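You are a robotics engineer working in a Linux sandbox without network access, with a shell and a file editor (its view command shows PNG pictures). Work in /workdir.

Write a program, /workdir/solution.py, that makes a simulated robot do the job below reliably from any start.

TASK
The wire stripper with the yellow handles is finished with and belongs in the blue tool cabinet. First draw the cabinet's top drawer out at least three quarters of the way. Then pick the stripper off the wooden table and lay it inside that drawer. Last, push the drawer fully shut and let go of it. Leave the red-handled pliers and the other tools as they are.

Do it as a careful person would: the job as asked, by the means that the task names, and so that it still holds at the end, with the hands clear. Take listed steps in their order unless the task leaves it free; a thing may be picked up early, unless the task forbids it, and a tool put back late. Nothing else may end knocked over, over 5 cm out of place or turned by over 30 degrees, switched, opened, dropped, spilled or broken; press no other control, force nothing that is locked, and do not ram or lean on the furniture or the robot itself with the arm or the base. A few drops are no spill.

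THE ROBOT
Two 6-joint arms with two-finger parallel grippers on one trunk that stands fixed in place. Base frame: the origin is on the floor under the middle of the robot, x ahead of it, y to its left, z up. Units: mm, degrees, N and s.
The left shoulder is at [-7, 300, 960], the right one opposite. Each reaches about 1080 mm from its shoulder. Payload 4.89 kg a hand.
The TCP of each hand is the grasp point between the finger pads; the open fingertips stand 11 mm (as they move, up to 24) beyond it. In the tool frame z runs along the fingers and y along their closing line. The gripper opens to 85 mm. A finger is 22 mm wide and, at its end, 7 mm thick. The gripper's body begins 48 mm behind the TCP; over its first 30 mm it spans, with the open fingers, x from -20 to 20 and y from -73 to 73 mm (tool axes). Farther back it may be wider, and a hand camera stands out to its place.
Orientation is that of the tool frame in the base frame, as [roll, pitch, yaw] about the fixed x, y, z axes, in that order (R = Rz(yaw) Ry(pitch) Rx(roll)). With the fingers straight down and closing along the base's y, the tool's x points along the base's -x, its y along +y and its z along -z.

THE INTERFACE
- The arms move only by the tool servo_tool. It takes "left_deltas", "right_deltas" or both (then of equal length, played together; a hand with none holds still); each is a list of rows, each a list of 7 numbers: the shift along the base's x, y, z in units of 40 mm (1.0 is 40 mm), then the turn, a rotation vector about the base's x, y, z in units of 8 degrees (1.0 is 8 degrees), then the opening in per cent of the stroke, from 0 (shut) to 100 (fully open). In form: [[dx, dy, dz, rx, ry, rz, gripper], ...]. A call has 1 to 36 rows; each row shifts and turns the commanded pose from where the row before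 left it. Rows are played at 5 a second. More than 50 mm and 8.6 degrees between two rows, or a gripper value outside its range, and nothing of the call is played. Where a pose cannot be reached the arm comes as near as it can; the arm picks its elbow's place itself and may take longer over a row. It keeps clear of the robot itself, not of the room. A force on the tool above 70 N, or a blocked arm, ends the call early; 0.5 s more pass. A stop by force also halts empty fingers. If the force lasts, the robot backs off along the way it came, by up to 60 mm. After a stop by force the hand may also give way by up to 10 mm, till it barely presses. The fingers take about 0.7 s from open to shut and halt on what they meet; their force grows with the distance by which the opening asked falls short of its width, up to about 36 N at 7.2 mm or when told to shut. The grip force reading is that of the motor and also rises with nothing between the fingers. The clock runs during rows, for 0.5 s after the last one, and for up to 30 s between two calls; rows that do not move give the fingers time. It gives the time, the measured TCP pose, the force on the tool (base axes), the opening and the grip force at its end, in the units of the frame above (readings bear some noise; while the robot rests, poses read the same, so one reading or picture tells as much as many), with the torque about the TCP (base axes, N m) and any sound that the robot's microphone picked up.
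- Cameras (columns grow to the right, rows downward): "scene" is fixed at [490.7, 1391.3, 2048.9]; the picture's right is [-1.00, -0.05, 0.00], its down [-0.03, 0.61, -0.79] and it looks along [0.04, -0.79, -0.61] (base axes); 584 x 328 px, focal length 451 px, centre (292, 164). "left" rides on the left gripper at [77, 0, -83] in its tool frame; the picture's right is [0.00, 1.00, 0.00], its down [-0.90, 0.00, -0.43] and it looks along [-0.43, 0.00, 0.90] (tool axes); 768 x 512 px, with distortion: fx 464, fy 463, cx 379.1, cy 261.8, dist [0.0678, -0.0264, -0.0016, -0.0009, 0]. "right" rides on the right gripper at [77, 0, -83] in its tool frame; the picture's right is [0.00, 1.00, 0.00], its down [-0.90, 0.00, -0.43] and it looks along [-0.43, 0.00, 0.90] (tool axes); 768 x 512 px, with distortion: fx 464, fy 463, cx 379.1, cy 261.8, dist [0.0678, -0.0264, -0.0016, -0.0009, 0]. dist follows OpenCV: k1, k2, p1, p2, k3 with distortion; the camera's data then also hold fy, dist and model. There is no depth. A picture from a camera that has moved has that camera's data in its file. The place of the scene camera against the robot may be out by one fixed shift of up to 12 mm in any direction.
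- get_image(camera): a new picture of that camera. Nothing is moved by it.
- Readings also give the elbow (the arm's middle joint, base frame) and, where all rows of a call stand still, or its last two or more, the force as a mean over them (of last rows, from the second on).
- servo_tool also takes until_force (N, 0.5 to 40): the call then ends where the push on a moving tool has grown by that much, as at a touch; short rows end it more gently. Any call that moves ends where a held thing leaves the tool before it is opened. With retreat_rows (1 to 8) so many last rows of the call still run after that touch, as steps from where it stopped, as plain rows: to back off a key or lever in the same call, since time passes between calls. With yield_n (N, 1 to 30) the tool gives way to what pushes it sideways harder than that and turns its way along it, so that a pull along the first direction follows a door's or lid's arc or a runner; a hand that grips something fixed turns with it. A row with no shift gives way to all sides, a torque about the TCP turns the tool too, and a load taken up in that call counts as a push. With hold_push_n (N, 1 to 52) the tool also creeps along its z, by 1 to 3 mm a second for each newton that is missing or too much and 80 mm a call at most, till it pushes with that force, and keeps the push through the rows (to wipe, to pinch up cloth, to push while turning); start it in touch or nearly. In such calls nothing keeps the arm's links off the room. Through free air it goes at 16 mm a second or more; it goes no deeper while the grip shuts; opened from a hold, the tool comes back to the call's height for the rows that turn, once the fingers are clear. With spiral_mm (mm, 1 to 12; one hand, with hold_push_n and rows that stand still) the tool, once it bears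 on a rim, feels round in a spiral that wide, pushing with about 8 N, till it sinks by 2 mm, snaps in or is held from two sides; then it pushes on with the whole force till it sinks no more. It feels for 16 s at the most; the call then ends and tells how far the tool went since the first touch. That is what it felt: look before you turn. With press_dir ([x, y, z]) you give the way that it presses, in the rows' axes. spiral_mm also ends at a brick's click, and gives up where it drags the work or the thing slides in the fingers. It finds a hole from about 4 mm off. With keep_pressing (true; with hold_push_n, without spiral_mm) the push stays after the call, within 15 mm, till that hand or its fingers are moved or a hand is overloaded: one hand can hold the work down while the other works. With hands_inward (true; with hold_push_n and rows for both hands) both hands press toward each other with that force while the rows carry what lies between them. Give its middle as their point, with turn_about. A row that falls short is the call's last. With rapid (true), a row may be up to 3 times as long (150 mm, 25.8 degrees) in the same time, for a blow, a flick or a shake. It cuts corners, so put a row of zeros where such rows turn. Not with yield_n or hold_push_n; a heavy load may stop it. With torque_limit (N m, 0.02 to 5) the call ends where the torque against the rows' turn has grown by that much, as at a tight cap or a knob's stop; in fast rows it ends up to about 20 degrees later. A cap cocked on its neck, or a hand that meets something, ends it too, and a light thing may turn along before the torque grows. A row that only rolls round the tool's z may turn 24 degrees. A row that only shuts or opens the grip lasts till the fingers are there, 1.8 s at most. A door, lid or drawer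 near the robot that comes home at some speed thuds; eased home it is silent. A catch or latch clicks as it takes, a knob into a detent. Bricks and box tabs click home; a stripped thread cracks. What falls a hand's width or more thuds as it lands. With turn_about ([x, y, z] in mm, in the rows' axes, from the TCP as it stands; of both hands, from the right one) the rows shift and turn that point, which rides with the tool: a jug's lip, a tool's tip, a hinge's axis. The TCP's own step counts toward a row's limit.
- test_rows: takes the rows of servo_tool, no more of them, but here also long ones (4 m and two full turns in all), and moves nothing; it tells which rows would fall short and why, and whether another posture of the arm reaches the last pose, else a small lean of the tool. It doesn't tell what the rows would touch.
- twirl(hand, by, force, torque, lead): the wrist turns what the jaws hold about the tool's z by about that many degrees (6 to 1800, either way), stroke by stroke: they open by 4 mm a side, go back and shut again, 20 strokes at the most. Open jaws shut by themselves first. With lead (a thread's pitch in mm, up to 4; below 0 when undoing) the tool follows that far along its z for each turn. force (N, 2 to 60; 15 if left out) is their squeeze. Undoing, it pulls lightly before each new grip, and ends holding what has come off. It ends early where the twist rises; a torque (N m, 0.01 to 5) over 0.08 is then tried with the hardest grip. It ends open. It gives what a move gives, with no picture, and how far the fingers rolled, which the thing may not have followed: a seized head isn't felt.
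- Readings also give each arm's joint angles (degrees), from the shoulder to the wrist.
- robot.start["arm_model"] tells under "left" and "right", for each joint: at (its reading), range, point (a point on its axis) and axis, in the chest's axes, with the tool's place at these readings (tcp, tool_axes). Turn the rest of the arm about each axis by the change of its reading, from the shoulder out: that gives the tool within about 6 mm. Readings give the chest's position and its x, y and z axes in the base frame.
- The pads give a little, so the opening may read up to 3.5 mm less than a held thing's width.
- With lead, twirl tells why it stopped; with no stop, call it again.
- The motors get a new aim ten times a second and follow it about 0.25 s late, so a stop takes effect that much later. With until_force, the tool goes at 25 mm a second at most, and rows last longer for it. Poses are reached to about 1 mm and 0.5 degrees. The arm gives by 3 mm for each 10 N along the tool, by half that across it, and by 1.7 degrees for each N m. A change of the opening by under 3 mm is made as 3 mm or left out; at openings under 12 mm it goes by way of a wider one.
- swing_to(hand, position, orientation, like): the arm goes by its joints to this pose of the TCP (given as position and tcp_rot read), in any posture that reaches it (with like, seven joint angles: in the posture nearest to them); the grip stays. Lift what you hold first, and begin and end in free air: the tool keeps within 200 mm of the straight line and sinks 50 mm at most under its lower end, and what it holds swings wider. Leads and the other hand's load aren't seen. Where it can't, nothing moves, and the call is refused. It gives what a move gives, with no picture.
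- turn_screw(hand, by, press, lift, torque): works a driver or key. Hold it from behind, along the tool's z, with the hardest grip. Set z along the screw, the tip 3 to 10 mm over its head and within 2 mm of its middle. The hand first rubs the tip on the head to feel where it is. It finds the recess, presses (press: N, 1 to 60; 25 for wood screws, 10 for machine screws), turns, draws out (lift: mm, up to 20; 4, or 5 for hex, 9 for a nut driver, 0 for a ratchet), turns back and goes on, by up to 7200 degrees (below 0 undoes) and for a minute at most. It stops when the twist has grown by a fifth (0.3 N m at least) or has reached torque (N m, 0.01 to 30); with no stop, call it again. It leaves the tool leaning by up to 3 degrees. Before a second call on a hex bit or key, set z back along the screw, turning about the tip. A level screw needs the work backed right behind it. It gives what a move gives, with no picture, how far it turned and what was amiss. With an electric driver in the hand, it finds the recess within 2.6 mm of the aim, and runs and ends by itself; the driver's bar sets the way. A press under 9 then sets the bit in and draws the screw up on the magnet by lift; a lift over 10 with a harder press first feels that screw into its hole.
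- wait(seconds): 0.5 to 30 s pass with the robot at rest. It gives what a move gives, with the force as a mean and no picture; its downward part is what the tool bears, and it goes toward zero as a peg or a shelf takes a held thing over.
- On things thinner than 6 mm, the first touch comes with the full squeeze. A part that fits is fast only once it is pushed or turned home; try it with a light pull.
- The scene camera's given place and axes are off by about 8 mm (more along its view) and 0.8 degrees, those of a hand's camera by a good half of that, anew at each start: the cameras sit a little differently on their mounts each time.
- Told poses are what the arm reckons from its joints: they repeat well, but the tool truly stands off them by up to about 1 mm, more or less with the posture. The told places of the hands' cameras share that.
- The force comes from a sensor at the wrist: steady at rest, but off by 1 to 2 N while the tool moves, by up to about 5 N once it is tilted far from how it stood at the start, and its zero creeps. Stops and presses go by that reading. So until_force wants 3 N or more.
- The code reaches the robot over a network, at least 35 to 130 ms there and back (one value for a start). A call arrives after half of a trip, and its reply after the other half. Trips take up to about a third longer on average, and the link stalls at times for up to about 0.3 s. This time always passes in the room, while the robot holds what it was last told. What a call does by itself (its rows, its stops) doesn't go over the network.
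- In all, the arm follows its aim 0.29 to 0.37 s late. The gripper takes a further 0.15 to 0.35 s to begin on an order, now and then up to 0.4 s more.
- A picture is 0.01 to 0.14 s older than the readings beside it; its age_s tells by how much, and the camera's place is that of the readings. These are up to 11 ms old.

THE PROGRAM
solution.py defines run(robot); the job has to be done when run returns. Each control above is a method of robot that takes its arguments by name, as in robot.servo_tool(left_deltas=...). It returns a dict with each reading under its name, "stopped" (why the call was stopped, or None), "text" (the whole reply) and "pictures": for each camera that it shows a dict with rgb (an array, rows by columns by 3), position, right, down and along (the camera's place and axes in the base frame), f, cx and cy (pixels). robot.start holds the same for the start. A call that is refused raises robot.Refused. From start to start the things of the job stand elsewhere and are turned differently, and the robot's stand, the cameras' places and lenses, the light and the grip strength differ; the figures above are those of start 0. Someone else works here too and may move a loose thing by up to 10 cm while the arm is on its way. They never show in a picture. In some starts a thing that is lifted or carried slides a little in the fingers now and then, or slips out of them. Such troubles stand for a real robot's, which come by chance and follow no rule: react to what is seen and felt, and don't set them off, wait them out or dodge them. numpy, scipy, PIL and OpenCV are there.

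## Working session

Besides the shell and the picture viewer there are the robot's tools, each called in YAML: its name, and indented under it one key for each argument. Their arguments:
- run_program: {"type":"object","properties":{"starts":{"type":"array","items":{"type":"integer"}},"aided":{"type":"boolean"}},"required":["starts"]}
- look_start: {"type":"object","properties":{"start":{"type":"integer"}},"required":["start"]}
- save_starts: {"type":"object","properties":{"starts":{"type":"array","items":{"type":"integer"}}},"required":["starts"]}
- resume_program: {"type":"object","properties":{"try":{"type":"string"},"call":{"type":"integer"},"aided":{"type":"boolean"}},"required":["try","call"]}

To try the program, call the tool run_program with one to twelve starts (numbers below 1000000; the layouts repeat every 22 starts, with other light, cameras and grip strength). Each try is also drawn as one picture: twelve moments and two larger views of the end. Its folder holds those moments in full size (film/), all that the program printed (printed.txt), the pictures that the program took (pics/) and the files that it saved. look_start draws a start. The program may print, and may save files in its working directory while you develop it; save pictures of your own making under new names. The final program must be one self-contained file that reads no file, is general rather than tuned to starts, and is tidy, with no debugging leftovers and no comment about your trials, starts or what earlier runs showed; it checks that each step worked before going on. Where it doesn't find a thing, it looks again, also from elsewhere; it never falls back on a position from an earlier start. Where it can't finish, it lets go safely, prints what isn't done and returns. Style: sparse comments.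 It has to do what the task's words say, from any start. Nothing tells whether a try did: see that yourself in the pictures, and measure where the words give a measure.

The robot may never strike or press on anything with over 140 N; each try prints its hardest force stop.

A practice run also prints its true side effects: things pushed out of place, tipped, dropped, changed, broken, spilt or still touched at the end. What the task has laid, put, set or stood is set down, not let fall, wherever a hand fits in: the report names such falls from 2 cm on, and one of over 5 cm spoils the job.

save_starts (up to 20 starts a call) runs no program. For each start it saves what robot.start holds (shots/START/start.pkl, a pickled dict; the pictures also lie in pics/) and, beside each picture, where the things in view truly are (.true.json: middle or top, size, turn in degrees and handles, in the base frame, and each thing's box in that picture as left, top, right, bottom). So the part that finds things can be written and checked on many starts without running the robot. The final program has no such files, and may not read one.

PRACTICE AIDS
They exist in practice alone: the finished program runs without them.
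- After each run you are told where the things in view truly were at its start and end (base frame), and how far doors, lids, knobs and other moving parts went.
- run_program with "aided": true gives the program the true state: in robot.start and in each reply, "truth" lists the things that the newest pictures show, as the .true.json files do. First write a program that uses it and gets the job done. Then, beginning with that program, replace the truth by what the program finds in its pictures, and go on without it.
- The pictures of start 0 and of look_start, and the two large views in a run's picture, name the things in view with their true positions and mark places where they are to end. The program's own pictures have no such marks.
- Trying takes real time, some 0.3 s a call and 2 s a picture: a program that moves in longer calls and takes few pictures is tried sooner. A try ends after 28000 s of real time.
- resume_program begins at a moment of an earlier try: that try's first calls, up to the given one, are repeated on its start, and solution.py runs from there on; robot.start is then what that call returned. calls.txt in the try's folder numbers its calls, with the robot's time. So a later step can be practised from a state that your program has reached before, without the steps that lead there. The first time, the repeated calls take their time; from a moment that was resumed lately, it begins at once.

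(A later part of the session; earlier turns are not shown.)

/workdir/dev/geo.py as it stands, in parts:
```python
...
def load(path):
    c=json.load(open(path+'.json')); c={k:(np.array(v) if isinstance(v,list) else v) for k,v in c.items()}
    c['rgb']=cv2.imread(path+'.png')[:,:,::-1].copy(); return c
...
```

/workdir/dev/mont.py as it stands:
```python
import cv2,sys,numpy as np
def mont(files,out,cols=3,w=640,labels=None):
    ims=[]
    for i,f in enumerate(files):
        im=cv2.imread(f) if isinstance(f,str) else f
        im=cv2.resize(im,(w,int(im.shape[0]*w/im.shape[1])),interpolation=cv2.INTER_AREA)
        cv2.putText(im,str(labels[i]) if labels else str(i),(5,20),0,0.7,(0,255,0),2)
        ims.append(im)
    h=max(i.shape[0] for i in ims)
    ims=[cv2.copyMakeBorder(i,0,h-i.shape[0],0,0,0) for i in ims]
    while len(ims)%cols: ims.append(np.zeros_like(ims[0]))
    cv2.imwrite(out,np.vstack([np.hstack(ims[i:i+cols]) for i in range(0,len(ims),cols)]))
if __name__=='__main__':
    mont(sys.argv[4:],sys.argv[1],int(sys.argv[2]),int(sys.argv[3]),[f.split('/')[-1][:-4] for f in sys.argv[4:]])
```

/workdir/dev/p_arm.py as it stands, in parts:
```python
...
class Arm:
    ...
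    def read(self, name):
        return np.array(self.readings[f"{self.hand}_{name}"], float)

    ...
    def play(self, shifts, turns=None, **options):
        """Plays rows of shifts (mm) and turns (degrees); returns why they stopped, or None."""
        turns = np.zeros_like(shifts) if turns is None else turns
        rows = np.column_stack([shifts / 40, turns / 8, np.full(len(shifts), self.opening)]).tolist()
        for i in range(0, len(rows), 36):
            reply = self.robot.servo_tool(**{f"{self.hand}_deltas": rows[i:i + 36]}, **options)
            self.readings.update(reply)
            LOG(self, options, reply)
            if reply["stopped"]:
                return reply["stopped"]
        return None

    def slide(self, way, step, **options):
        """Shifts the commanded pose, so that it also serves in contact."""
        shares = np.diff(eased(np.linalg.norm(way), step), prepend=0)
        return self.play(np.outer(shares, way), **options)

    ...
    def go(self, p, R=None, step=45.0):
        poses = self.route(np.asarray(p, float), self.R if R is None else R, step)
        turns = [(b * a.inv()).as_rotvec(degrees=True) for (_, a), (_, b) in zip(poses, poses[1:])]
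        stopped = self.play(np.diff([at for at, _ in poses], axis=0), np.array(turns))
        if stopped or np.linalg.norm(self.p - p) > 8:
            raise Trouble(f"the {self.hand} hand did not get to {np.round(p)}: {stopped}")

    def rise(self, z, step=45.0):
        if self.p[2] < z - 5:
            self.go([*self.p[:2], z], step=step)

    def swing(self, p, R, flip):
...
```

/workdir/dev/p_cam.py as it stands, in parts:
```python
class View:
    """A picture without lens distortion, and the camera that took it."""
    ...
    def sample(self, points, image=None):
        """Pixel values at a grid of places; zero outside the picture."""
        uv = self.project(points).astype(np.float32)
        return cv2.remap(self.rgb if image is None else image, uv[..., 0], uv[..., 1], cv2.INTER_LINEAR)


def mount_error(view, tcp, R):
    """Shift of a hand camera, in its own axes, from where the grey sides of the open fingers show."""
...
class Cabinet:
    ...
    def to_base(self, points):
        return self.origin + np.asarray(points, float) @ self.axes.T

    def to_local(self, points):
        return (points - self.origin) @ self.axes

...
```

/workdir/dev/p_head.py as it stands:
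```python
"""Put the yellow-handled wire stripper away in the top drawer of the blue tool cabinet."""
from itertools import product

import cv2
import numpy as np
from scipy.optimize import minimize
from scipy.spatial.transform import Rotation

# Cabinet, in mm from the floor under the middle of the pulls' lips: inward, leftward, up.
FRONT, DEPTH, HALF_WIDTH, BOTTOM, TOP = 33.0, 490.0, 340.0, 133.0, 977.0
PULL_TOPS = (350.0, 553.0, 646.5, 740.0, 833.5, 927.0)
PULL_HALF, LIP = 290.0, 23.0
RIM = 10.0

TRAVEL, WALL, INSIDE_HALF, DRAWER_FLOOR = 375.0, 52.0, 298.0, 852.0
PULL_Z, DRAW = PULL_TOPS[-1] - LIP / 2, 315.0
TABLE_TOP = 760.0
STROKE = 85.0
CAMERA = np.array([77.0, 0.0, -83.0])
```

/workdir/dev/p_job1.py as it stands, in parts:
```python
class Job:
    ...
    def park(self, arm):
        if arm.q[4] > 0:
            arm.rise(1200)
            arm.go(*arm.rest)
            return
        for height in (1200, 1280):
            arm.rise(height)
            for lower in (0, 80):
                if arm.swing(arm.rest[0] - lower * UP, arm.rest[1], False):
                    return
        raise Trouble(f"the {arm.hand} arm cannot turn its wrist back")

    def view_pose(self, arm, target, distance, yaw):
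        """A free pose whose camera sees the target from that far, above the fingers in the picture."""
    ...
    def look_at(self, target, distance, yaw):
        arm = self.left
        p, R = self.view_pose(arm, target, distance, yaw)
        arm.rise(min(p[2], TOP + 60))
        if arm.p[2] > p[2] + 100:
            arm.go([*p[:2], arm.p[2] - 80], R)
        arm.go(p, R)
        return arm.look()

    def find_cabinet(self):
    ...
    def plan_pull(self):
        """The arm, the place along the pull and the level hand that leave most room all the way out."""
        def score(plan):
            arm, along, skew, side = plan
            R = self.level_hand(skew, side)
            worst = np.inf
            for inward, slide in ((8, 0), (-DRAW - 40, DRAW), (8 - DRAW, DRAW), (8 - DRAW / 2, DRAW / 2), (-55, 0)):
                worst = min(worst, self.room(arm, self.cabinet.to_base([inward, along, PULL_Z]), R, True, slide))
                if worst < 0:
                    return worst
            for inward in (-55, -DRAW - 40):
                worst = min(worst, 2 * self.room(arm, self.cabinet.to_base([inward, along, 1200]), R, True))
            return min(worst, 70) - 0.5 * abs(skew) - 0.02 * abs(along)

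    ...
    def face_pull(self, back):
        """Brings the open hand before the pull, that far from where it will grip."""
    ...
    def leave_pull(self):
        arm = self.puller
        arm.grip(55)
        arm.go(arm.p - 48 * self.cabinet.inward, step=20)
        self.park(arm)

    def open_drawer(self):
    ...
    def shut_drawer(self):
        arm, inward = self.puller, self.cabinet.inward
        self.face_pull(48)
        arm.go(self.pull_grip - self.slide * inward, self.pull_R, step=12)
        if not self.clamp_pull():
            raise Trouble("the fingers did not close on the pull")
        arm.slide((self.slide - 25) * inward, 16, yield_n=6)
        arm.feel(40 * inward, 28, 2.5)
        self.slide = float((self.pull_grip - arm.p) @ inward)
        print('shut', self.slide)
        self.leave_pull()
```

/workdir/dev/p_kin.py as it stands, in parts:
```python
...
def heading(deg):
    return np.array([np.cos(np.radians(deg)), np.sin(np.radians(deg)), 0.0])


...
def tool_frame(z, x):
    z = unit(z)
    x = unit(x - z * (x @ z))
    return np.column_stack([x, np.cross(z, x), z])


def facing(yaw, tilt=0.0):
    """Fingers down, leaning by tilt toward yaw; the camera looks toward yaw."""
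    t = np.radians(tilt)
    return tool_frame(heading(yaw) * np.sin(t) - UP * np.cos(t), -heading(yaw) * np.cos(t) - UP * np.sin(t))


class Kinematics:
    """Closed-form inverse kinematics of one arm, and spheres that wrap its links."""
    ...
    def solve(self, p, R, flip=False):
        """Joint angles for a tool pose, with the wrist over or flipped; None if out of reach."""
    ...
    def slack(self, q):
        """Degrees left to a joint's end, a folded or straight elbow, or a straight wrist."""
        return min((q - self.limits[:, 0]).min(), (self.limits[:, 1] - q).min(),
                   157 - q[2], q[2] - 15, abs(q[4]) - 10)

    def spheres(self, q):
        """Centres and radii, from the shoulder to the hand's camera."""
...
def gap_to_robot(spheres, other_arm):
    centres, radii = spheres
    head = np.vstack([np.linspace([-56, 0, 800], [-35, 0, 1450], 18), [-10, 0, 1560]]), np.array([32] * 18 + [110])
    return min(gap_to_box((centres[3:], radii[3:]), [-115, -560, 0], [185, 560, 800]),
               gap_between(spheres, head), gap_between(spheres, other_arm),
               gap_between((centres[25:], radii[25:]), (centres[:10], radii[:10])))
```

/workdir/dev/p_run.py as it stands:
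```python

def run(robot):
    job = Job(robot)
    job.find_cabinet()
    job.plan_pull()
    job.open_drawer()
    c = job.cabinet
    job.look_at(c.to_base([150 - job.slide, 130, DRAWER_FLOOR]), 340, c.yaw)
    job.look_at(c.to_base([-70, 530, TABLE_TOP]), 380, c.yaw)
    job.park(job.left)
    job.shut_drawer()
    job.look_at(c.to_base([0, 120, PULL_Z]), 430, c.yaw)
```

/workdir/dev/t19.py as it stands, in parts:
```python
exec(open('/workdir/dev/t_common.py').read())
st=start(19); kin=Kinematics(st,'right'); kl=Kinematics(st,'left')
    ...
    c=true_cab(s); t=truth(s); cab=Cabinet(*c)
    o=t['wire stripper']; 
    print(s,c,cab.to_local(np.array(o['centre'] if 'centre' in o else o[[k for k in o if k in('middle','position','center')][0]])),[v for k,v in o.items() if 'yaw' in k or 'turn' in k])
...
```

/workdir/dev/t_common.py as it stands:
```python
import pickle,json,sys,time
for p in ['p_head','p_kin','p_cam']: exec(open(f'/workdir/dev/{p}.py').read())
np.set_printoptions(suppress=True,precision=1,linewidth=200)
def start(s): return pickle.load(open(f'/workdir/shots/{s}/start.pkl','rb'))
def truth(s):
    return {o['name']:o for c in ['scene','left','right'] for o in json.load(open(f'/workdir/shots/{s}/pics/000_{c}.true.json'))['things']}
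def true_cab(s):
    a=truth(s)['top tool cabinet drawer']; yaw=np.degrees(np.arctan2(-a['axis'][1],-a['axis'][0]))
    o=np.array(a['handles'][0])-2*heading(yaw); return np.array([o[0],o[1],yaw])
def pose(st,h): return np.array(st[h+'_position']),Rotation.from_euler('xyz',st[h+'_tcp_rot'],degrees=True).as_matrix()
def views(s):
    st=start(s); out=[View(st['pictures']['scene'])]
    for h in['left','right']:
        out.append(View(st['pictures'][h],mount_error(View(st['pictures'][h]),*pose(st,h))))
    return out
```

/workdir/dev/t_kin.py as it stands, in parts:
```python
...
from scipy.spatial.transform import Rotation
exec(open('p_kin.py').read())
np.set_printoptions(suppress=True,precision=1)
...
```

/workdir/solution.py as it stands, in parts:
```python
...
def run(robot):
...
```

```bash
cd /workdir; cat >> dev/t_common.py <<'E'
def runview(run,name):
    sys.path.insert(0,'/workdir/dev'); import geo
    s=int(run.split('start')[1]); cam=name.split('_')[1]
    c=geo.load(f'/workdir/runs/{run}/pics/{name}')
    if cam=='scene': return View(c)
    c0=geo.load(f'/workdir/runs/{run}/pics/000_{cam}')
    try: st=start(s); p,R=pose(st,cam)
    except FileNotFoundError:
        A=np.array([c0['right'],c0['down'],c0['along']]); T=np.array([[0,1,0],[-.9026,0,-.4305],[-.4305,0,.9026]])
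        R=facing(0); p=c0['position']-R@CAMERA
    return View(c,mount_error(View(c0),p,R))
def show(im,k=1,g=0.7):
    im=np.clip(im,0,255)
    if im.ndim==2: im=np.dstack([im]*3)
    im=(255*(im/255.)**g).astype(np.uint8)[:,:,::-1]
    return cv2.resize(im,None,fx=k,fy=k,interpolation=cv2.INTER_CUBIC) if k!=1 else im.copy()
E
cat > dev/t1.py <<'E'
exec(open('/workdir/dev/t_common.py').read())
v=runview('006_start2','030_left'); t=truth(2); o=t['wire stripper']; print(o,t['stripper handle'])
piv=np.array(o['centre'])-53*heading(o['yaw']); piv[2]=768
u=np.arange(-60,160,0.25); U,V=np.meshgrid(u,u,indexing='ij')
a=heading(o['yaw']); b=heading(o['yaw']+90)
P=piv+U[...,None]*a+V[...,None]*b
im=show(v.sample(P),1,1)
for x in range(-60,160,20):
    i=int((x+60)*4); cv2.line(im,(i,0),(i,12),(255,0,0)); cv2.line(im,(0,i),(12,i),(255,0,0)); cv2.putText(im,str(x),(i,24),0,.4,(255,0,0)); cv2.putText(im,str(x),(14,i),0,.4,(255,0,0))
cv2.line(im,(240,0),(240,880),(0,255,0)); cv2.line(im,(0,240),(880,240),(0,255,0))
v=runview('006_start2','027_left'); cab=Cabinet(*true_cab(2))
U,V=np.meshgrid(np.arange(-30,300,0.375),np.arange(-20,330,0.375),indexing='ij')
P=cab.to_base(np.stack([U+WALL-315,V,np.full_like(U,864)],-1))
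im2=show(v.sample(P),1,0.6)
for x in range(0,330,50):
    i=int((x+20)/.375); cv2.line(im2,(i,0),(i,12),(0,255,0)); cv2.putText(im2,str(x),(i,24),0,.4,(0,255,0))
    i=int((x+30)/.375); cv2.line(im2,(0,i),(12,i),(0,255,0)); cv2.putText(im2,str(x),(14,i),0,.4,(0,255,0))
print(cab.to_local(v.position))
cv2.imwrite('/workdir/dev/m.png',np.hstack([im,im2]))
E
python3 dev/t1.py
```

```text
{'name': 'wire stripper', 'centre': [376.0, 701.0, 766.0], 'size': [157.0, 25.0, 11.0], 'yaw': -68.0, 'tilt': 0, 'foot_top_z': [760.0, 771.0]} {'name': 'stripper handle', 'centre': [430.0, 785.0, 766.0], 'handles': [[445.0, 793.0, 766.0]], 'moves': 'turns', 'axis': [0.0, 0.0, 1.0], 'pivot': [360.0, 750.0, 767.0], 'now': 90.0, 'shut_open': [7.0, 105.0]}
[-249.4  117.8 1185.4]
```

View /workdir/dev/m.png

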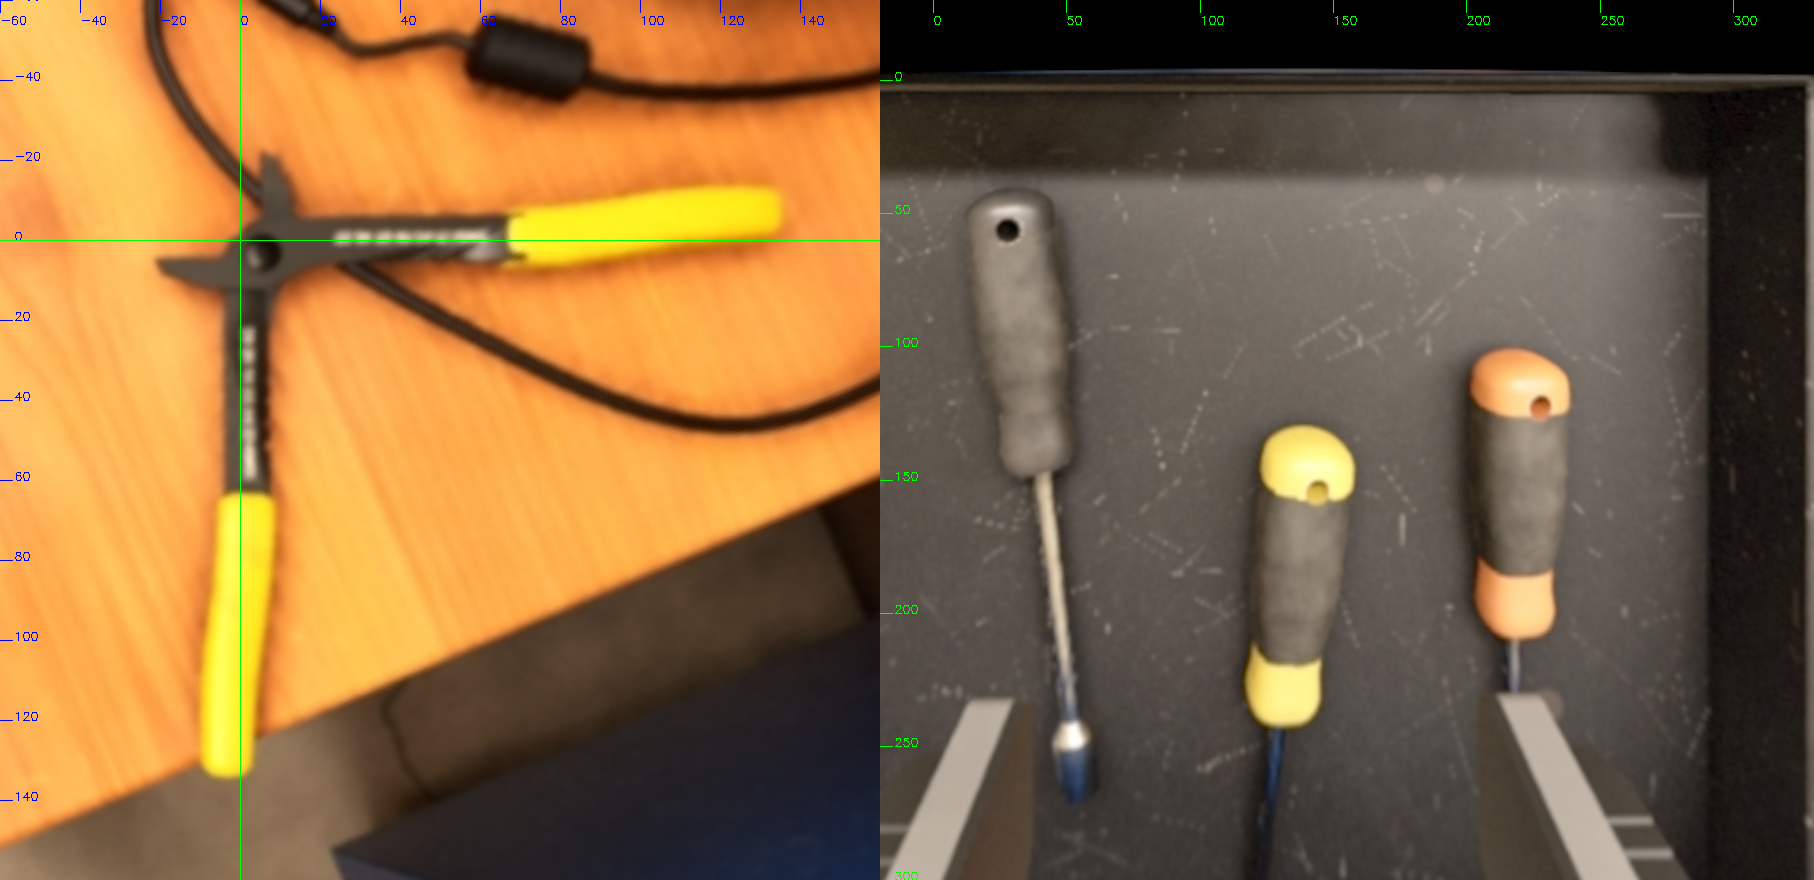

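```bash
cd /workdir/dev; python3 - <<'E'
import re
s=open('p_kin.py').read()
s=s.replace("np.array([32] * 18 + [110])","np.array([75] * 18 + [130])")
open('p_kin.py','w').write(s)
s=open('p_head.py').read()
s=s.replace("LIP / 2, 315.0","LIP / 2, 308.0")
s=s.replace("TABLE_TOP = 760.0","TABLE_TOP, CLEAR_Z = 760.0, 1025.0")
open('p_head.py','w').write(s)
s=open('p_arm.py').read()
s=s.replace('''    def rise(self, z, step=45.0):
        if self.p[2] < z - 5:
            self.go([*self.p[:2], z], step=step)
''','''    def over(self, p, R, z):
        """The highest place over p, up to z, that the hand reaches with ease."""
        for height in np.arange(z, p[2], -20):
            q = self.kin.solve(np.array([*p[:2], height]), R, self.q[4] < 0)
            if q is not None and self.kin.slack(q) > 5:
                return np.array([*p[:2], height])
        return p

    def rise(self, z, step=45.0):
        top = self.over(self.p, self.R, z)
        if top[2] > self.p[2] + 8:
            self.go(top, step=step)

    def travel(self, p, R, step=45.0):
        """Up, across and down."""
        level = max(CLEAR_Z, self.p[2] - 100, p[2] - 100)
        self.rise(level, step)
        top = self.over(p, R, level)
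        self.go(top, R, step)
        if top[2] > p[2]:
            self.go(p, R, step)
''')
s=s.replace("LOG(self, options, reply)","LOG(self, options, reply)")
open('p_arm.py','w').write(s)
s=open('p_job1.py').read()
s=s.replace('''            arm.rise(1200)
            arm.go(*arm.rest)
''','''            arm.travel(*arm.rest)
''')
s=s.replace('''        p, R = self.view_pose(arm, target, distance, yaw)
        arm.rise(min(p[2], TOP + 60))
        if arm.p[2] > p[2] + 100:
            arm.go([*p[:2], arm.p[2] - 80], R)
        arm.go(p, R)
''','''        arm.travel(*self.view_pose(arm, target, distance, yaw))
''')
s=s.replace("(-DRAW - 40, DRAW)","(-DRAW - 32, DRAW)").replace("for inward in (-55, -DRAW - 40)","for inward in (-55, -DRAW - 32)")
s=s.replace("arm.go(arm.p - 48 * self.cabinet.inward, step=20)","arm.go(arm.p - 40 * self.cabinet.inward, step=20)")
s=s.replace("self.face_pull(48)","self.face_pull(40)")
s=s.replace("arm.slide((self.slide - 25) * inward, 16, yield_n=6)","arm.slide((self.slide - 25) * inward, 16, yield_n=6, until_force=25)")
open('p_job1.py','w').write(s)
open('p_log.py','w').write('''

LOGF = open('log.txt', 'w')
def LOG(arm, options, reply):
    print(f"t{reply['time']} {arm.hand[0]} {np.round(arm.p, 1).tolist()} {arm.read('tcp_rot').tolist()} F{arm.read('contact_force').tolist()} g{arm.gap} q{arm.q.round().astype(int).tolist()} {options or ''} {(reply['stopped'] or '')[:130]}",
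          *[l for l in reply['text'].split('\\n') if not l.startswith(('left', 'right', 'time', 'chest', 'stopped'))], file=LOGF, flush=True)
''')
open('p_run.py','w').write('''

def run(robot):
    job = Job(robot)
    job.find_cabinet()
    job.plan_pull()
    job.open_drawer()
    c = job.cabinet
    robot.get_image(camera="scene")
    job.left.opening = 100
    job.look_at(c.to_base([150 - job.slide, 150, DRAWER_FLOOR]), 340, c.yaw)
    job.look_at(c.to_base([-70, 530, TABLE_TOP]), 380, c.yaw)
    job.park(job.left)
    job.shut_drawer()
    import json; json.dump([*c.origin[:2], c.yaw], open('cab.json', 'w'))
''')
E
cat > build.sh <<'E'
#!/bin/sh
cd /workdir/dev; cat p_head.py p_kin.py p_cam.py p_see.py p_arm.py p_job1.py p_job2.py p_log.py p_run.py > ../solution.py; python3 -m pyflakes ../solution.py 2>/dev/null; python3 -m py_compile ../solution.py
E
chmod +x build.sh; touch p_see.py p_job2.py; ./build.sh; cat > t_plan.py <<'E'
exec(open('/workdir/dev/t_common.py').read())
for p in ['p_see','p_arm','p_job1','p_job2']: exec(open(f'/workdir/dev/{p}.py').read())
class Rb: pass
for s in [0,2,3,4,5,8,10,18,19,21]:
    r=Rb(); r.start=start(s); j=Job(r); j.cabinet=c=Cabinet(*true_cab(s)); print(s,end=' '); j.plan_pull(); j.slide=DRAW
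    p,R=j.view_pose(j.left,c.to_base([150 - j.slide, 150, DRAWER_FLOOR]),340,c.yaw); print('   ',c.to_local(p),Rotation.from_matrix(R).as_euler('xyz',degrees=True),end='')
    p,R=j.view_pose(j.left,c.to_base([-70, 530, TABLE_TOP]),380,c.yaw); print('   ',c.to_local(p),Rotation.from_matrix(R).as_euler('xyz',degrees=True))
E
python3 t_plan.py
```

```text
0 plan right (240, 0, 1) 65.2
    [-163.5  150.  1098.8] [180.   0. 180.]    [ -85.2  530.  1045.7] [180.   0. 180.]
2 plan left (0, -30, -1) 54.86533479473178
    [-163.5  150.  1098.8] [-180.    0. -135.]    [ -85.2  530.  1045.7] [-180.    0. -135.]
3 plan right (240, 0, 1) 65.2
    [-206.2  150.  1094.1] [180.  10. 180.]    [ -85.2  530.  1045.7] [180.   0. 180.]
4 plan left (0, -30, -1) 54.86533479473209
    [-163.5  150.  1098.8] [-180.    0. -135.]    [ -85.2  530.  1045.7] [-180.    0. -135.]
5 plan left (0, -30, -1) 54.865334794731936
    [-163.5  150.  1098.8] [-180.    0. -135.]    [ -85.2  530.  1045.7] [-180.    0. -135.]
8 plan right (240, 0, 1) 65.2
    [-206.2  150.  1094.1] [180.  10. 180.]    [ -85.2  530.  1045.7] [180.   0. 180.]
10 plan right (180, 0, 1) 66.4
    [-206.2  150.  1094.1] [180.  10. 180.]    [ -85.2  530.  1045.7] [180.   0. 180.]
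18 plan right (180, 0, 1) 66.4
    [-163.5  150.  1098.8] [180.   0. 180.]    [ -85.2  530.  1045.7] [180.   0. 180.]
19 plan right (180, 0, 1) 16.268348910976805
    [-163.5  150.  1098.8] [180.   0. 180.]    [ -85.2  530.  1045.7] [180.   0. 180.]
21 plan right (240, -10, 1) 47.6270678393508
    [-206.2  150.  1094.1] [180.  10. 180.]    [ -85.2  530.  1045.7] [180.   0. 180.]
```

run_program:
  starts: [19,21,8,17,11,5]

```text
start 19: the program crashed; ended at 41 s after 15 calls; force stops 0; side effects: none; picture: runs/008_start19/film.png
truly, at the start (base frame, mm): top tool cabinet drawer middle [751.0, -320.0, 872.0], slid to 0.0 (shut 0.0, open 375.0); wire stripper middle [419.0, 224.0, 766.0], turned -157.0 degrees; stripper handle middle [504.0, 173.0, 765.0], turned to 90.0 degrees (shut 7.0, open 105.0)
truly, at the end (base frame, mm): top tool cabinet drawer middle [443.0, -320.0, 872.0], slid to 307.8 (shut 0.0, open 375.0); wire stripper middle [419.0, 224.0, 766.0], turned -157.0 degrees; top tool cabinet drawer inside top [533.0, -320.0, 852.0], turned -90.0 degrees; medium claw finger middle [388.0, 563.0, 1069.0], turned to 0.0 degrees (shut 26.0, open -9.0); cross screwdriver middle [533.0, -100.0, 867.0], turned 0.0 degrees; nut driver middle [483.0, -276.0, 867.0], turned 7.0 degrees; short claw finger middle [526.0, 520.0, 1074.0], turned to 0.0 degrees (shut 26.0, open -9.0); flat screwdriver middle [567.0, -188.0, 867.0], turned -6.0 degrees; long claw finger middle [496.0, 667.0, 1062.0], turned to 0.0 degrees (shut 26.0, open -9.0); claw hub middle [468.0, 576.0, 956.0], slid to -0.0 (shut -16.0, open 5.0); spanner middle [573.0, -364.0, 856.0], turned -2.0 degrees; extension bar middle [524.0, -452.0, 861.0], turned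 -5.0 degrees; stripper handle middle [504.0, 173.0, 765.0], turned to 90.0 degrees (shut 7.0, open 105.0)
truly, parts that move: top tool cabinet drawer slides from 0 (shut) to 375 (open) mm: 0 at the start, 0 to 307.8 on the way, 307.8 at the end; stripper handle turns from 7 (shut) to 105 (open) degrees: 90 at the start, 90 to 90 on the way, 90 at the end; medium claw finger turns from 26 (shut) to -9 (open) degrees: 0 at the start, 0 to 0 on the way, 0 at the end; short claw finger turns from 26 (shut) to -9 (open) degrees: 0 at the start, 0 to 0 on the way, 0 at the end; long claw finger turns from 26 (shut) to -9 (open) degrees: 0 at the start, 0 to 0 on the way, 0 at the end; claw hub slides from -16 (shut) to 5 (open) mm: -0 at the start, -0 to -0 on the way, -0 at the end; second tool cabinet drawer slides from 0 (shut) to 375 (open) mm: 0 at the start, 0 to 0 on the way, 0 at the end; third tool cabinet drawer slides from 0 (shut) to 375 (open) mm: 0 at the start, 0 to 0 on the way, 0 at the end
cab [ 588.94984011 -319.1737478     0.        ] 0.15118003140531044 0.6299938035586957
cab [ 588.82864642 -322.4187276     0.        ] 0.1798409874206615 0.6289331150557177
plan right (180, 0, 1) 19.15412471656287
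touch -1.1601777533323023
pulled [3.082e+02 3.000e-01 5.000e-01] 0.0557713446631292
Traceback (most recent call last):
  File "solution.py", line 591, in run
    job.open_drawer()
    ~~~~~~~~~~~~~~~^^
  File "solution.py", line 566, in open_drawer
    self.leave_pull()
    ~~~~~~~~~~~~~~~^^
  File "solution.py", line 544, in leave_pull
    arm.go(arm.p - 40 * self.cabinet.inward, step=20)
    ~~~~~~^^^^^^^^^^^^^^^^^^^^^^^^^^^^^^^^^^^^^^^^^^^
  File "solution.py", line 395, in go
    raise Trouble(f"the {self.hand} hand did not get to {np.round(p)}: {stopped}")
<run_path>.Trouble: the right hand did not get to [ 246. -143.  916.]: None

start 21: the program ran to its end; ended at 111 s after 36 calls; force stops 0; side effects: none; picture: runs/008_start21/film.png
truly, at the start (base frame, mm): top tool cabinet drawer middle [901.0, -370.0, 872.0], slid to 0.0 (shut 0.0, open 375.0); wire stripper middle [668.0, 171.0, 768.0], turned 61.0 degrees
truly, at the end (base frame, mm): top tool cabinet drawer middle [901.0, -370.0, 872.0], slid to 0.0 (shut 0.0, open 375.0); wire stripper middle [668.0, 171.0, 768.0], turned 61.0 degrees
truly, parts that move: top tool cabinet drawer slides from 0 (shut) to 375 (open) mm: 0 at the start, 0 to 306.9 on the way, 0 at the end; second tool cabinet drawer slides from 0 (shut) to 375 (open) mm: 0 at the start, 0 to 0 on the way, 0 at the end; stripper handle turns from 7 (shut) to 105 (open) degrees: 90.1 at the start, 90.1 to 90.1 on the way, 90.1 at the end; third tool cabinet drawer slides from 0 (shut) to 375 (open) mm: 0 at the start, 0 to 0 on the way, 0 at the end; fourth tool cabinet drawer slides from 0 (shut) to 375 (open) mm: 0 at the start, 0 to 0 on the way, 0 at the end; pliers handle turns from 0 (shut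) to 48 (open) degrees: 34 at the start, 34 to 34 on the way, 34 at the end; thumb screw turns from -900 (shut) to 540 (open) degrees: 0 at the start, 0 to 0 on the way, 0 at the end; wallet flap turns from 0 (shut) to 178 (open) degrees: -0 at the start, -0 to -0 on the way, -0 at the end
cab [ 735.71714684 -371.68072441    0.        ] -0.022784028196174762 0.5521539430639991
cab [ 735.03263166 -375.435224      0.        ] 0.5221839279542709 0.5141218224113704
plan right (240, -10, 1) 51.449975040685146
touch 3.413660822471357
pulled [307.    0.9   0.9] 0.16796760207870767
shut -1.1844568686705976

start 8: the program ran to its end; ended at 110 s after 37 calls; force stops 0; side effects: none; picture: runs/008_start8/film.png
truly, at the start (base frame, mm): top tool cabinet drawer middle [1001.0, -320.0, 872.0], slid to 0.0 (shut 0.0, open 375.0); wire stripper middle [711.0, 204.0, 766.0], turned -36.0 degrees
truly, at the end (base frame, mm): top tool cabinet drawer middle [1001.0, -320.0, 872.0], slid to 0.0 (shut 0.0, open 375.0); wire stripper middle [711.0, 204.0, 766.0], turned -36.0 degrees
truly, parts that move: top tool cabinet drawer slides from 0 (shut) to 375 (open) mm: 0 at the start, 0 to 307.4 on the way, 0 at the end; second tool cabinet drawer slides from 0 (shut) to 375 (open) mm: 0 at the start, 0 to 0 on the way, 0 at the end; third tool cabinet drawer slides from 0 (shut) to 375 (open) mm: 0 at the start, 0 to 0 on the way, 0 at the end; fourth tool cabinet drawer slides from 0 (shut) to 375 (open) mm: 0 at the start, 0 to 0 on the way, 0 at the end; stripper handle turns from 7 (shut) to 105 (open) degrees: 90 at the start, 90 to 90 on the way, 90 at the end; short claw finger turns from 26 (shut) to -9 (open) degrees: 0 at the start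, 0 to 0 on the way, 0 at the end; pliers handle turns from 0 (shut) to 48 (open) degrees: 34 at the start, 34 to 34 on the way, 34 at the end; thumb screw turns from -900 (shut) to 540 (open) degrees: 0 at the start, 0 to 0 on the way, 0 at the end
cab [ 838.7642448  -321.11272833    0.        ] -0.1727065975515501 0.7923690605993442
cab [ 838.10836129 -320.25411652    0.        ] -0.3071642118793682 0.7824280489140214
plan right (180, 0, 1) 66.122718999842
touch -2.2165893820333977
pulled [ 3.076e+02  2.000e-01 -1.000e-01] 0.037253427463642276
shut -0.790338701692797

start 17: the program ran to its end; ended at 106 s after 37 calls; force stops 0; side effects: none; picture: runs/008_start17/film.png
truly, at the start (base frame, mm): top tool cabinet drawer middle [901.0, -320.0, 872.0], slid to 0.0 (shut 0.0, open 375.0); wire stripper middle [665.0, 199.0, 766.0], turned 4.0 degrees; stripper handle middle [602.0, 276.0, 766.0], turned to 90.0 degrees (shut 7.0, open 105.0); pliers handle middle [599.0, 362.0, 764.0], turned to 34.0 degrees (shut 0.0, open 48.0); long-nose pliers middle [567.0, 365.0, 765.0], turned 81.0 degrees; plug tail middle [739.0, 312.0, 766.0]; ferrite bead middle [765.0, 295.0, 768.0], turned -38.0 degrees; barrel plug middle [717.0, 334.0, 764.0], turned -57.0 degrees
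truly, at the end (base frame, mm): top tool cabinet drawer middle [901.0, -320.0, 872.0], slid to 0.0 (shut 0.0, open 375.0); wire stripper middle [665.0, 199.0, 766.0], turned 4.0 degrees
truly, parts that move: top tool cabinet drawer slides from 0 (shut) to 375 (open) mm: 0 at the start, 0 to 306.7 on the way, 0 at the end; stripper handle turns from 7 (shut) to 105 (open) degrees: 90 at the start, 90 to 90 on the way, 90 at the end; pliers handle turns from 0 (shut) to 48 (open) degrees: 34 at the start, 34 to 34 on the way, 34 at the end; second tool cabinet drawer slides from 0 (shut) to 375 (open) mm: 0 at the start, 0 to 0 on the way, 0 at the end; third tool cabinet drawer slides from 0 (shut) to 375 (open) mm: 0 at the start, 0 to 0 on the way, 0 at the end; fourth tool cabinet drawer slides from 0 (shut) to 375 (open) mm: 0 at the start, 0 to 0 on the way, 0 at the end; thumb screw turns from -900 (shut) to 540 (open) degrees: 0 at the start, 0 to 0 on the way, 0 at the end; wallet flap turns from 0 (shut) to 178 (open) degrees: -0 at the start, -0 to -0 on the way, -0 at the end
cab [ 739.39211813 -324.73252495    0.        ] 0.045486776177295046 0.7496854166030913
cab [ 739.42181311 -324.90974605    0.        ] 0.045293651245343486 0.7268201027563028
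plan right (240, 0, 1) 65.2
touch -2.224210475911633
pulled [306.7   0.5   0. ] 0.09340679614292871
shut -1.0998415516376745

start 11: the program ran to its end; ended at 107 s after 36 calls; force stops 0; side effects: none; picture: runs/008_start11/film.png
truly, at the start (base frame, mm): top tool cabinet drawer middle [951.0, -320.0, 872.0], slid to 0.0 (shut 0.0, open 375.0); wire stripper middle [725.0, 222.0, 768.0], turned -161.0 degrees
truly, at the end (base frame, mm): top tool cabinet drawer middle [951.0, -320.0, 872.0], slid to -0.0 (shut 0.0, open 375.0); wire stripper middle [725.0, 222.0, 768.0], turned -161.0 degrees; medium claw finger middle [587.0, 563.0, 1069.0], turned to 0.0 degrees (shut 26.0, open -9.0); short claw finger middle [726.0, 520.0, 1074.0], turned to 0.0 degrees (shut 26.0, open -9.0); long claw finger middle [696.0, 667.0, 1062.0], turned to 0.0 degrees (shut 26.0, open -9.0)
truly, parts that move: top tool cabinet drawer slides from 0 (shut) to 375 (open) mm: 0 at the start, 0 to 306.5 on the way, -0 at the end; medium claw finger turns from 26 (shut) to -9 (open) degrees: 0 at the start, 0 to 0 on the way, 0 at the end; long claw finger turns from 26 (shut) to -9 (open) degrees: 0 at the start, 0 to 0 on the way, 0 at the end; stripper handle turns from 7 (shut) to 105 (open) degrees: 90.2 at the start, 90.2 to 90.2 on the way, 90.2 at the end; second tool cabinet drawer slides from 0 (shut) to 375 (open) mm: 0 at the start, 0 to 0 on the way, 0 at the end; third tool cabinet drawer slides from 0 (shut) to 375 (open) mm: 0 at the start, 0 to 0 on the way, 0 at the end; fourth tool cabinet drawer slides from 0 (shut) to 375 (open) mm: 0 at the start, 0 to 0 on the way, 0 at the end; short claw finger turns from 26 (shut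) to -9 (open) degrees: 0 at the start, 0 to 0 on the way, 0 at the end
cab [ 788.71683321 -322.79846777    0.        ] -0.0905865783030658 0.6639909766286565
cab [ 787.12243657 -324.42104563    0.        ] -0.04361304997160341 0.6464470939783887
plan right (240, 0, 1) 65.2
touch 0.2173534377846309
pulled [306.7   0.    0. ] 0.0
shut -0.6001520644253171

start 5: the program ran to its end; ended at 109 s after 37 calls; force stops 0; side effects: none; picture: runs/008_start5/film.png
truly, at the start (base frame, mm): top tool cabinet drawer middle [934.0, 482.0, 872.0], slid to 0.0 (shut 0.0, open 375.0); wire stripper middle [350.0, 689.0, 766.0], turned -36.0 degrees; adapter plug middle [544.0, 832.0, 769.0], turned -25.0 degrees; ferrite bead middle [403.0, 817.0, 768.0], turned 8.0 degrees; stripper handle middle [346.0, 791.0, 771.0], turned to 93.4 degrees (shut 7.0, open 105.0)
truly, at the end (base frame, mm): top tool cabinet drawer middle [934.0, 482.0, 872.0], slid to 0.0 (shut 0.0, open 375.0); wire stripper middle [350.0, 689.0, 766.0], turned -36.0 degrees
truly, parts that move: top tool cabinet drawer slides from 0 (shut) to 375 (open) mm: 0 at the start, 0 to 306.1 on the way, 0 at the end; stripper handle turns from 7 (shut) to 105 (open) degrees: 93.4 at the start, 93.4 to 93.4 on the way, 93.4 at the end; second tool cabinet drawer slides from 0 (shut) to 375 (open) mm: 0 at the start, 0 to 0 on the way, 0 at the end; third tool cabinet drawer slides from 0 (shut) to 375 (open) mm: 0 at the start, 0 to 0 on the way, 0 at the end; fourth tool cabinet drawer slides from 0 (shut) to 375 (open) mm: 0 at the start, 0 to 0 on the way, 0 at the end; short claw finger turns from 26 (shut) to -9 (open) degrees: 0 at the start, 0 to 0 on the way, 0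 at the end; pliers handle turns from 0 (shut) to 48 (open) degrees: 34 at the start, 34 to 34 on the way, 34 at the end; medium claw finger turns from 26 (shut) to -9 (open) degrees: 0 at the start, 0 to 0 on the way, 0 at the end
cab [815.65433899 364.57424102   0.        ] 44.265042715040906 0.5725148319520393
cab [819.47233219 362.22375809   0.        ] 44.329601139515866 0.608616624837196
plan left (0, -30, -1) 54.86533479473178
touch 0.3477772163657207
pulled [2.171e+02 2.168e+02 1.000e-01] 44.96038550100261
shut -0.602431467246363
```

```bash
cd /workdir; tail -n 4 runs/008_start19/log.txt | cut -c1-250; tail -n 5 runs/008_start19/calls.txt; cat > solution.py <<'E'
import numpy as np, json, re
def run(robot):
    p=np.array(robot.start['right_position']); print(p, robot.start['right_tcp_rot'], robot.start['right_joint angles'])
    out=[]
    for z in (916,1000,1100,1200):
      for y in (-160,-140,-110,-80,-50):
        for skew in (-10,0,10,20):
            rows=[[(400-p[0])/40,(y-p[1])/40,(z-p[2])/40,0,0,skew/8,65]]+[[-7/40,0,0,0,0,0,65]]*35
            t=robot.test_rows(right_deltas=rows)['text']
            m=re.search(r'\(row (\d+): ([^;]*);',t)
            out.append((z,y,skew,400-7*(int(m.group(1))-1) if m else None,m.group(2) if m else t))
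    json.dump(out,open('guard.json','w'))
E
```

```text
t32.5 r [570.9, -142.3, 917.0] [89.2, -0.1, 90.4] F[4.0, -4.2, 0.1] g23.2 q[25, 22, 127, 61, -115, -90] {'yield_n': 6} 
t37.3 r [286.5, -142.7, 916.6] [88.9, -0.2, 90.1] F[3.7, -1.4, -12.7] g23.2 q[64, 12, 146, 70, -154, -92] {'yield_n': 6} 
t39.8 r [286.3, -142.7, 916.5] [88.8, -0.2, 90.1] F[0.1, -3.4, -3.4] g54.7 q[64, 12, 146, 71, -154, -92]  
t40.9 r [278.9, -142.4, 917.9] [89.3, 0.0, 90.1] F[0.0, -3.4, -3.2] g54.7 q[66, 12, 145, 69, -156, -92]  
11 30.0 s servo_tool
12 32.5 s servo_tool
13 37.3 s servo_tool
14 39.8 s servo_tool
15 40.9 s servo_tool
```

resume_program:
  try: "008_start19"
  call: 13

```text
start 19: the program ran to its end; ended at 42 s after 80 calls; force stops 0; side effects: cabinet drawer6 is still touched; picture: runs/009_start19/film.png
truly, at the start (base frame, mm): top tool cabinet drawer middle [751.0, -320.0, 872.0], slid to 0.0 (shut 0.0, open 375.0); wire stripper middle [419.0, 224.0, 766.0], turned -157.0 degrees; stripper handle middle [504.0, 173.0, 765.0], turned to 90.0 degrees (shut 7.0, open 105.0)
truly, at the end (base frame, mm): top tool cabinet drawer middle [443.0, -320.0, 872.0], slid to 308.2 (shut 0.0, open 375.0); wire stripper middle [419.0, 224.0, 766.0], turned -157.0 degrees; top tool cabinet drawer inside top [533.0, -320.0, 852.0], turned -90.0 degrees; medium claw finger middle [388.0, 563.0, 1069.0], turned to 0.0 degrees (shut 26.0, open -9.0); cross screwdriver middle [533.0, -100.0, 867.0], turned 0.0 degrees; nut driver middle [483.0, -276.0, 867.0], turned 7.0 degrees; short claw finger middle [526.0, 520.0, 1074.0], turned to 0.0 degrees (shut 26.0, open -9.0); flat screwdriver middle [567.0, -188.0, 867.0], turned -6.0 degrees;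 long claw finger middle [496.0, 667.0, 1062.0], turned to 0.0 degrees (shut 26.0, open -9.0); claw hub middle [468.0, 576.0, 956.0], slid to -0.0 (shut -16.0, open 5.0); spanner middle [572.0, -364.0, 856.0], turned -2.0 degrees; extension bar middle [524.0, -452.0, 861.0], turned -5.0 degrees; stripper handle middle [504.0, 173.0, 765.0], turned to 90.0 degrees (shut 7.0, open 105.0)
truly, parts that move: top tool cabinet drawer slides from 0 (shut) to 375 (open) mm: 0 at the start, 0 to 308.2 on the way, 308.2 at the end; stripper handle turns from 7 (shut) to 105 (open) degrees: 90 at the start, 90 to 90 on the way, 90 at the end; medium claw finger turns from 26 (shut) to -9 (open) degrees: 0 at the start, 0 to 0 on the way, 0 at the end; short claw finger turns from 26 (shut) to -9 (open) degrees: 0 at the start, 0 to 0 on the way, 0 at the end; long claw finger turns from 26 (shut) to -9 (open) degrees: 0 at the start, 0 to 0 on the way, 0 at the end; claw hub slides from -16 (shut) to 5 (open) mm: -0 at the start, -0 to -0 on the way, -0 at the end; second tool cabinet drawer slides from 0 (shut) to 375 (open) mm: 0 at the start, 0 to 0 on the way, 0 at the end; third tool cabinet drawer slides from 0 (shut) to 375 (open) mm: 0 at the start, 0 to 0 on the way, 0 at the end
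[ 286.4 -142.4  916.7] [88.9, -0.2, 90.1] [64.4, 12.4, 0.0, 145.5, 70.3, -154.3, -92.0]
```

```bash
cd /workdir; cat > dev/t19.py <<'E'
exec(open('/workdir/dev/t_common.py').read())
st=start(19); kin=Kinematics(st,'right')
for z,y,skew,x,why in json.load(open('/workdir/runs/009_start19/guard.json')):
    if z in (1000,1100): continue
    if x is None: print(z,y,skew,why[:60]); continue
    R=tool_frame(heading(skew),heading(skew+90)); q=kin.solve(np.array([x,y,z*1.]),R,True)
    print(z,y,skew,x,why[:45],q, None if q is None else round(gap_to_robot(kin.spheres(q),(np.array([[0,2000,0.]]),np.array([1])))))
print(kin.limits)
E
python3 dev/t19.py
```

```text
916 -160 -10 309 the arm would meet the robot's body [  61.7   14.5  140.6   65.1 -161.7  -90. ] 41
916 -160 0 246 the arm would meet the robot's body [  72.    10.7  146.6   67.3 -162.   -90. ] 48
916 -160 10 190 the arm would meet the robot's body [  83.1    8.1  150.4   68.5 -163.1  -90. ] 72
916 -160 20 365 the arm would meet the robot's body [ 22.6   1.  159.3  70.3 -92.6 -90. ] 29
916 -140 -10 316 the arm would meet the robot's body [  62.4   16.5  137.3   63.8 -162.4  -90. ] 33
916 -140 0 253 the arm would meet the robot's body [  71.9   12.6  143.6   66.2 -161.9  -90. ] 31
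916 -140 10 197 the arm would meet the robot's body [  81.9    9.9  147.8   67.7 -161.9  -90. ] 63
916 -140 20 every row is in reach
916 -110 -10 337 the arm would meet the robot's body [  61.5   19.5  132.1   61.6 -161.5  -90. ] 34
916 -110 0 260 the arm would meet the robot's body [  72.4   15.5  138.9   64.4 -162.4  -90. ] 6
916 -110 10 197 the arm would meet the robot's body [  82.9   12.9  143.2   66.1 -162.9  -90. ] 33
916 -110 20 every row is in reach
916 -80 -10 358 the arm would meet the robot's body [  60.9   22.5  126.8   59.2 -160.9  -90. ] 44
916 -80 0 274 the arm would meet the robot's body [  71.6   18.2  134.3   62.5 -161.6  -90. ] -11
916 -80 10 204 the arm would meet the robot's body [  82.2   15.5  139.    64.4 -162.2  -90. ] 4
916 -80 20 every row is in reach
916 -50 -10 372 the arm would meet the robot's body [  61.2   25.4  121.4   56.8 -161.2  -90. ] 54
916 -50 0 288 the arm would meet the robot's body [  71.    21.   129.5   60.4 -161.   -90. ] -20
916 -50 10 211 the arm would meet the robot's body [  81.7   18.1  134.6   62.6 -161.7  -90. ] -25
916 -50 20 every row is in reach
1200 -160 -10 309 the arm would meet the robot's body [  61.7  -15.7  115.8   10.2 -161.7  -90. ] 36
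1200 -160 0 246 the arm would meet the robot's body [  72.   -21.8  119.8    8.  -162.   -90. ] 47
1200 -160 10 190 the arm would meet the robot's body [  83.1  -26.   122.1    6.2 -163.1  -90. ] 66
1200 -160 20 every row is in reach
1200 -140 -10 323 the arm would meet the robot's body [  61.2  -12.3  113.4   11.1 -161.2  -90. ] 32
1200 -140 0 253 the arm would meet the robot's body [  71.9  -18.7  117.9    9.2 -161.9  -90. ] 30
1200 -140 10 197 the arm would meet the robot's body [  81.9  -23.2  120.6    7.4 -161.9  -90. ] 61
1200 -140 20 every row is in reach
1200 -110 -10 337 the arm would meet the robot's body [  61.5   -7.5  109.5   12.  -161.5  -90. ] 27
1200 -110 0 267 the arm would meet the robot's body [  71.1  -14.1  114.7   10.6 -161.1  -90. ] 7
1200 -110 10 204 the arm would meet the robot's body [  81.3  -18.7  117.9    9.2 -161.3  -90. ] 33
1200 -110 20 every row is in reach
1200 -80 -10 358 the arm would meet the robot's body [  60.9   -2.7  105.1   12.5 -160.9  -90. ] 36
1200 -80 0 274 the arm would meet the robot's body [  71.6   -9.5  111.1   11.7 -161.6  -90. ] -15
1200 -80 10 211 the arm would meet the robot's body [  80.8  -14.3  114.9   10.6 -160.8  -90. ] 4
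1200 -80 20 every row is in reach
1200 -50 -10 372 the arm would meet the robot's body [  61.2    1.9  100.6   12.5 -161.2  -90. ] 46
1200 -50 0 288 the arm would meet the robot's body [  71.    -5.1  107.4   12.3 -161.   -90. ] -26
1200 -50 10 211 the arm would meet the robot's body [  81.7   -9.7  111.4   11.6 -161.7  -90. ] -26
1200 -50 20 every row is in reach
[[-170.  170.]
 [ -95.  112.]
 [   2.  164.]
 [ -66.  273.]
 [-170.  170.]
 [-175.  175.]]
```

```bash
cd /workdir/dev; python3 - <<'E'
s=open('p_kin.py').read()
s=s.replace("np.array([75] * 18 + [130])","np.array([40] * 18 + [110])")
s=s.replace("157 - q[2], q[2] - 15, abs(q[4]) - 10)","157 - q[2], q[2] - 15, abs(q[4]) - 10, 155 - abs(q[4]))")
s=s.replace("a folded or straight elbow, or a straight wrist.","or to a folded or straight elbow or wrist.").replace("a joint's end, or","a joint's end or")
open('p_kin.py','w').write(s)
E
python3 t_plan.py | grep plan; ls ../runs/008_start5/pics | grep png; cat > t2.py <<'E'
exec(open('/workdir/dev/t_common.py').read())
import glob,os
from mont import mont
ims=[];lab=[]
for run in ['006_start2']+[f'008_start{s}' for s in (21,8,17,11,5)]:
    fs=sorted(os.path.basename(f)[:-4] for f in glob.glob(f'/workdir/runs/{run}/pics/*left.png'))
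    s=int(run.split('start')[1]); cab=Cabinet(*true_cab(s)); sl=315 if s==2 else 307
    v=runview(run,fs[2])
    U,V=np.meshgrid(np.arange(-20,260,0.75),np.arange(-130,320,0.75),indexing='ij')
    ims.append(show(v.sample(cab.to_base(np.stack([U+WALL-sl,V,np.full_like(U,862)],-1))),1,0.6)); lab.append(s)
for run in ['006_start2']+[f'008_start{s}' for s in (21,8,17,11,5)]:
    fs=sorted(os.path.basename(f)[:-4] for f in glob.glob(f'/workdir/runs/{run}/pics/*left.png'))
    ims.append(show(runview(run,fs[3]).rgb,1,1)); lab.append(run)
mont(ims,'/workdir/dev/m.png',3,600,lab)
E
python3 t2.py
```

```text
0 plan left (240, -20, -1) 55.2
2 plan left (120, -30, -1) 40.540513337168655
3 plan left (180, -20, -1) 56.4
4 plan right (0, 0, 1) 19.791258089217585
5 plan left (120, -30, -1) 40.96430681263576
8 plan right (240, 0, 1) 65.2
10 plan right (180, 0, 1) 66.4
18 plan right (240, 10, 1) 60.2
19 plan right (240, 20, 1) 11.877235783758021
21 plan left (240, -20, -1) 55.2
000_left.png
000_right.png
000_scene.png
006_left.png
026_scene.png
029_left.png
032_left.png
```

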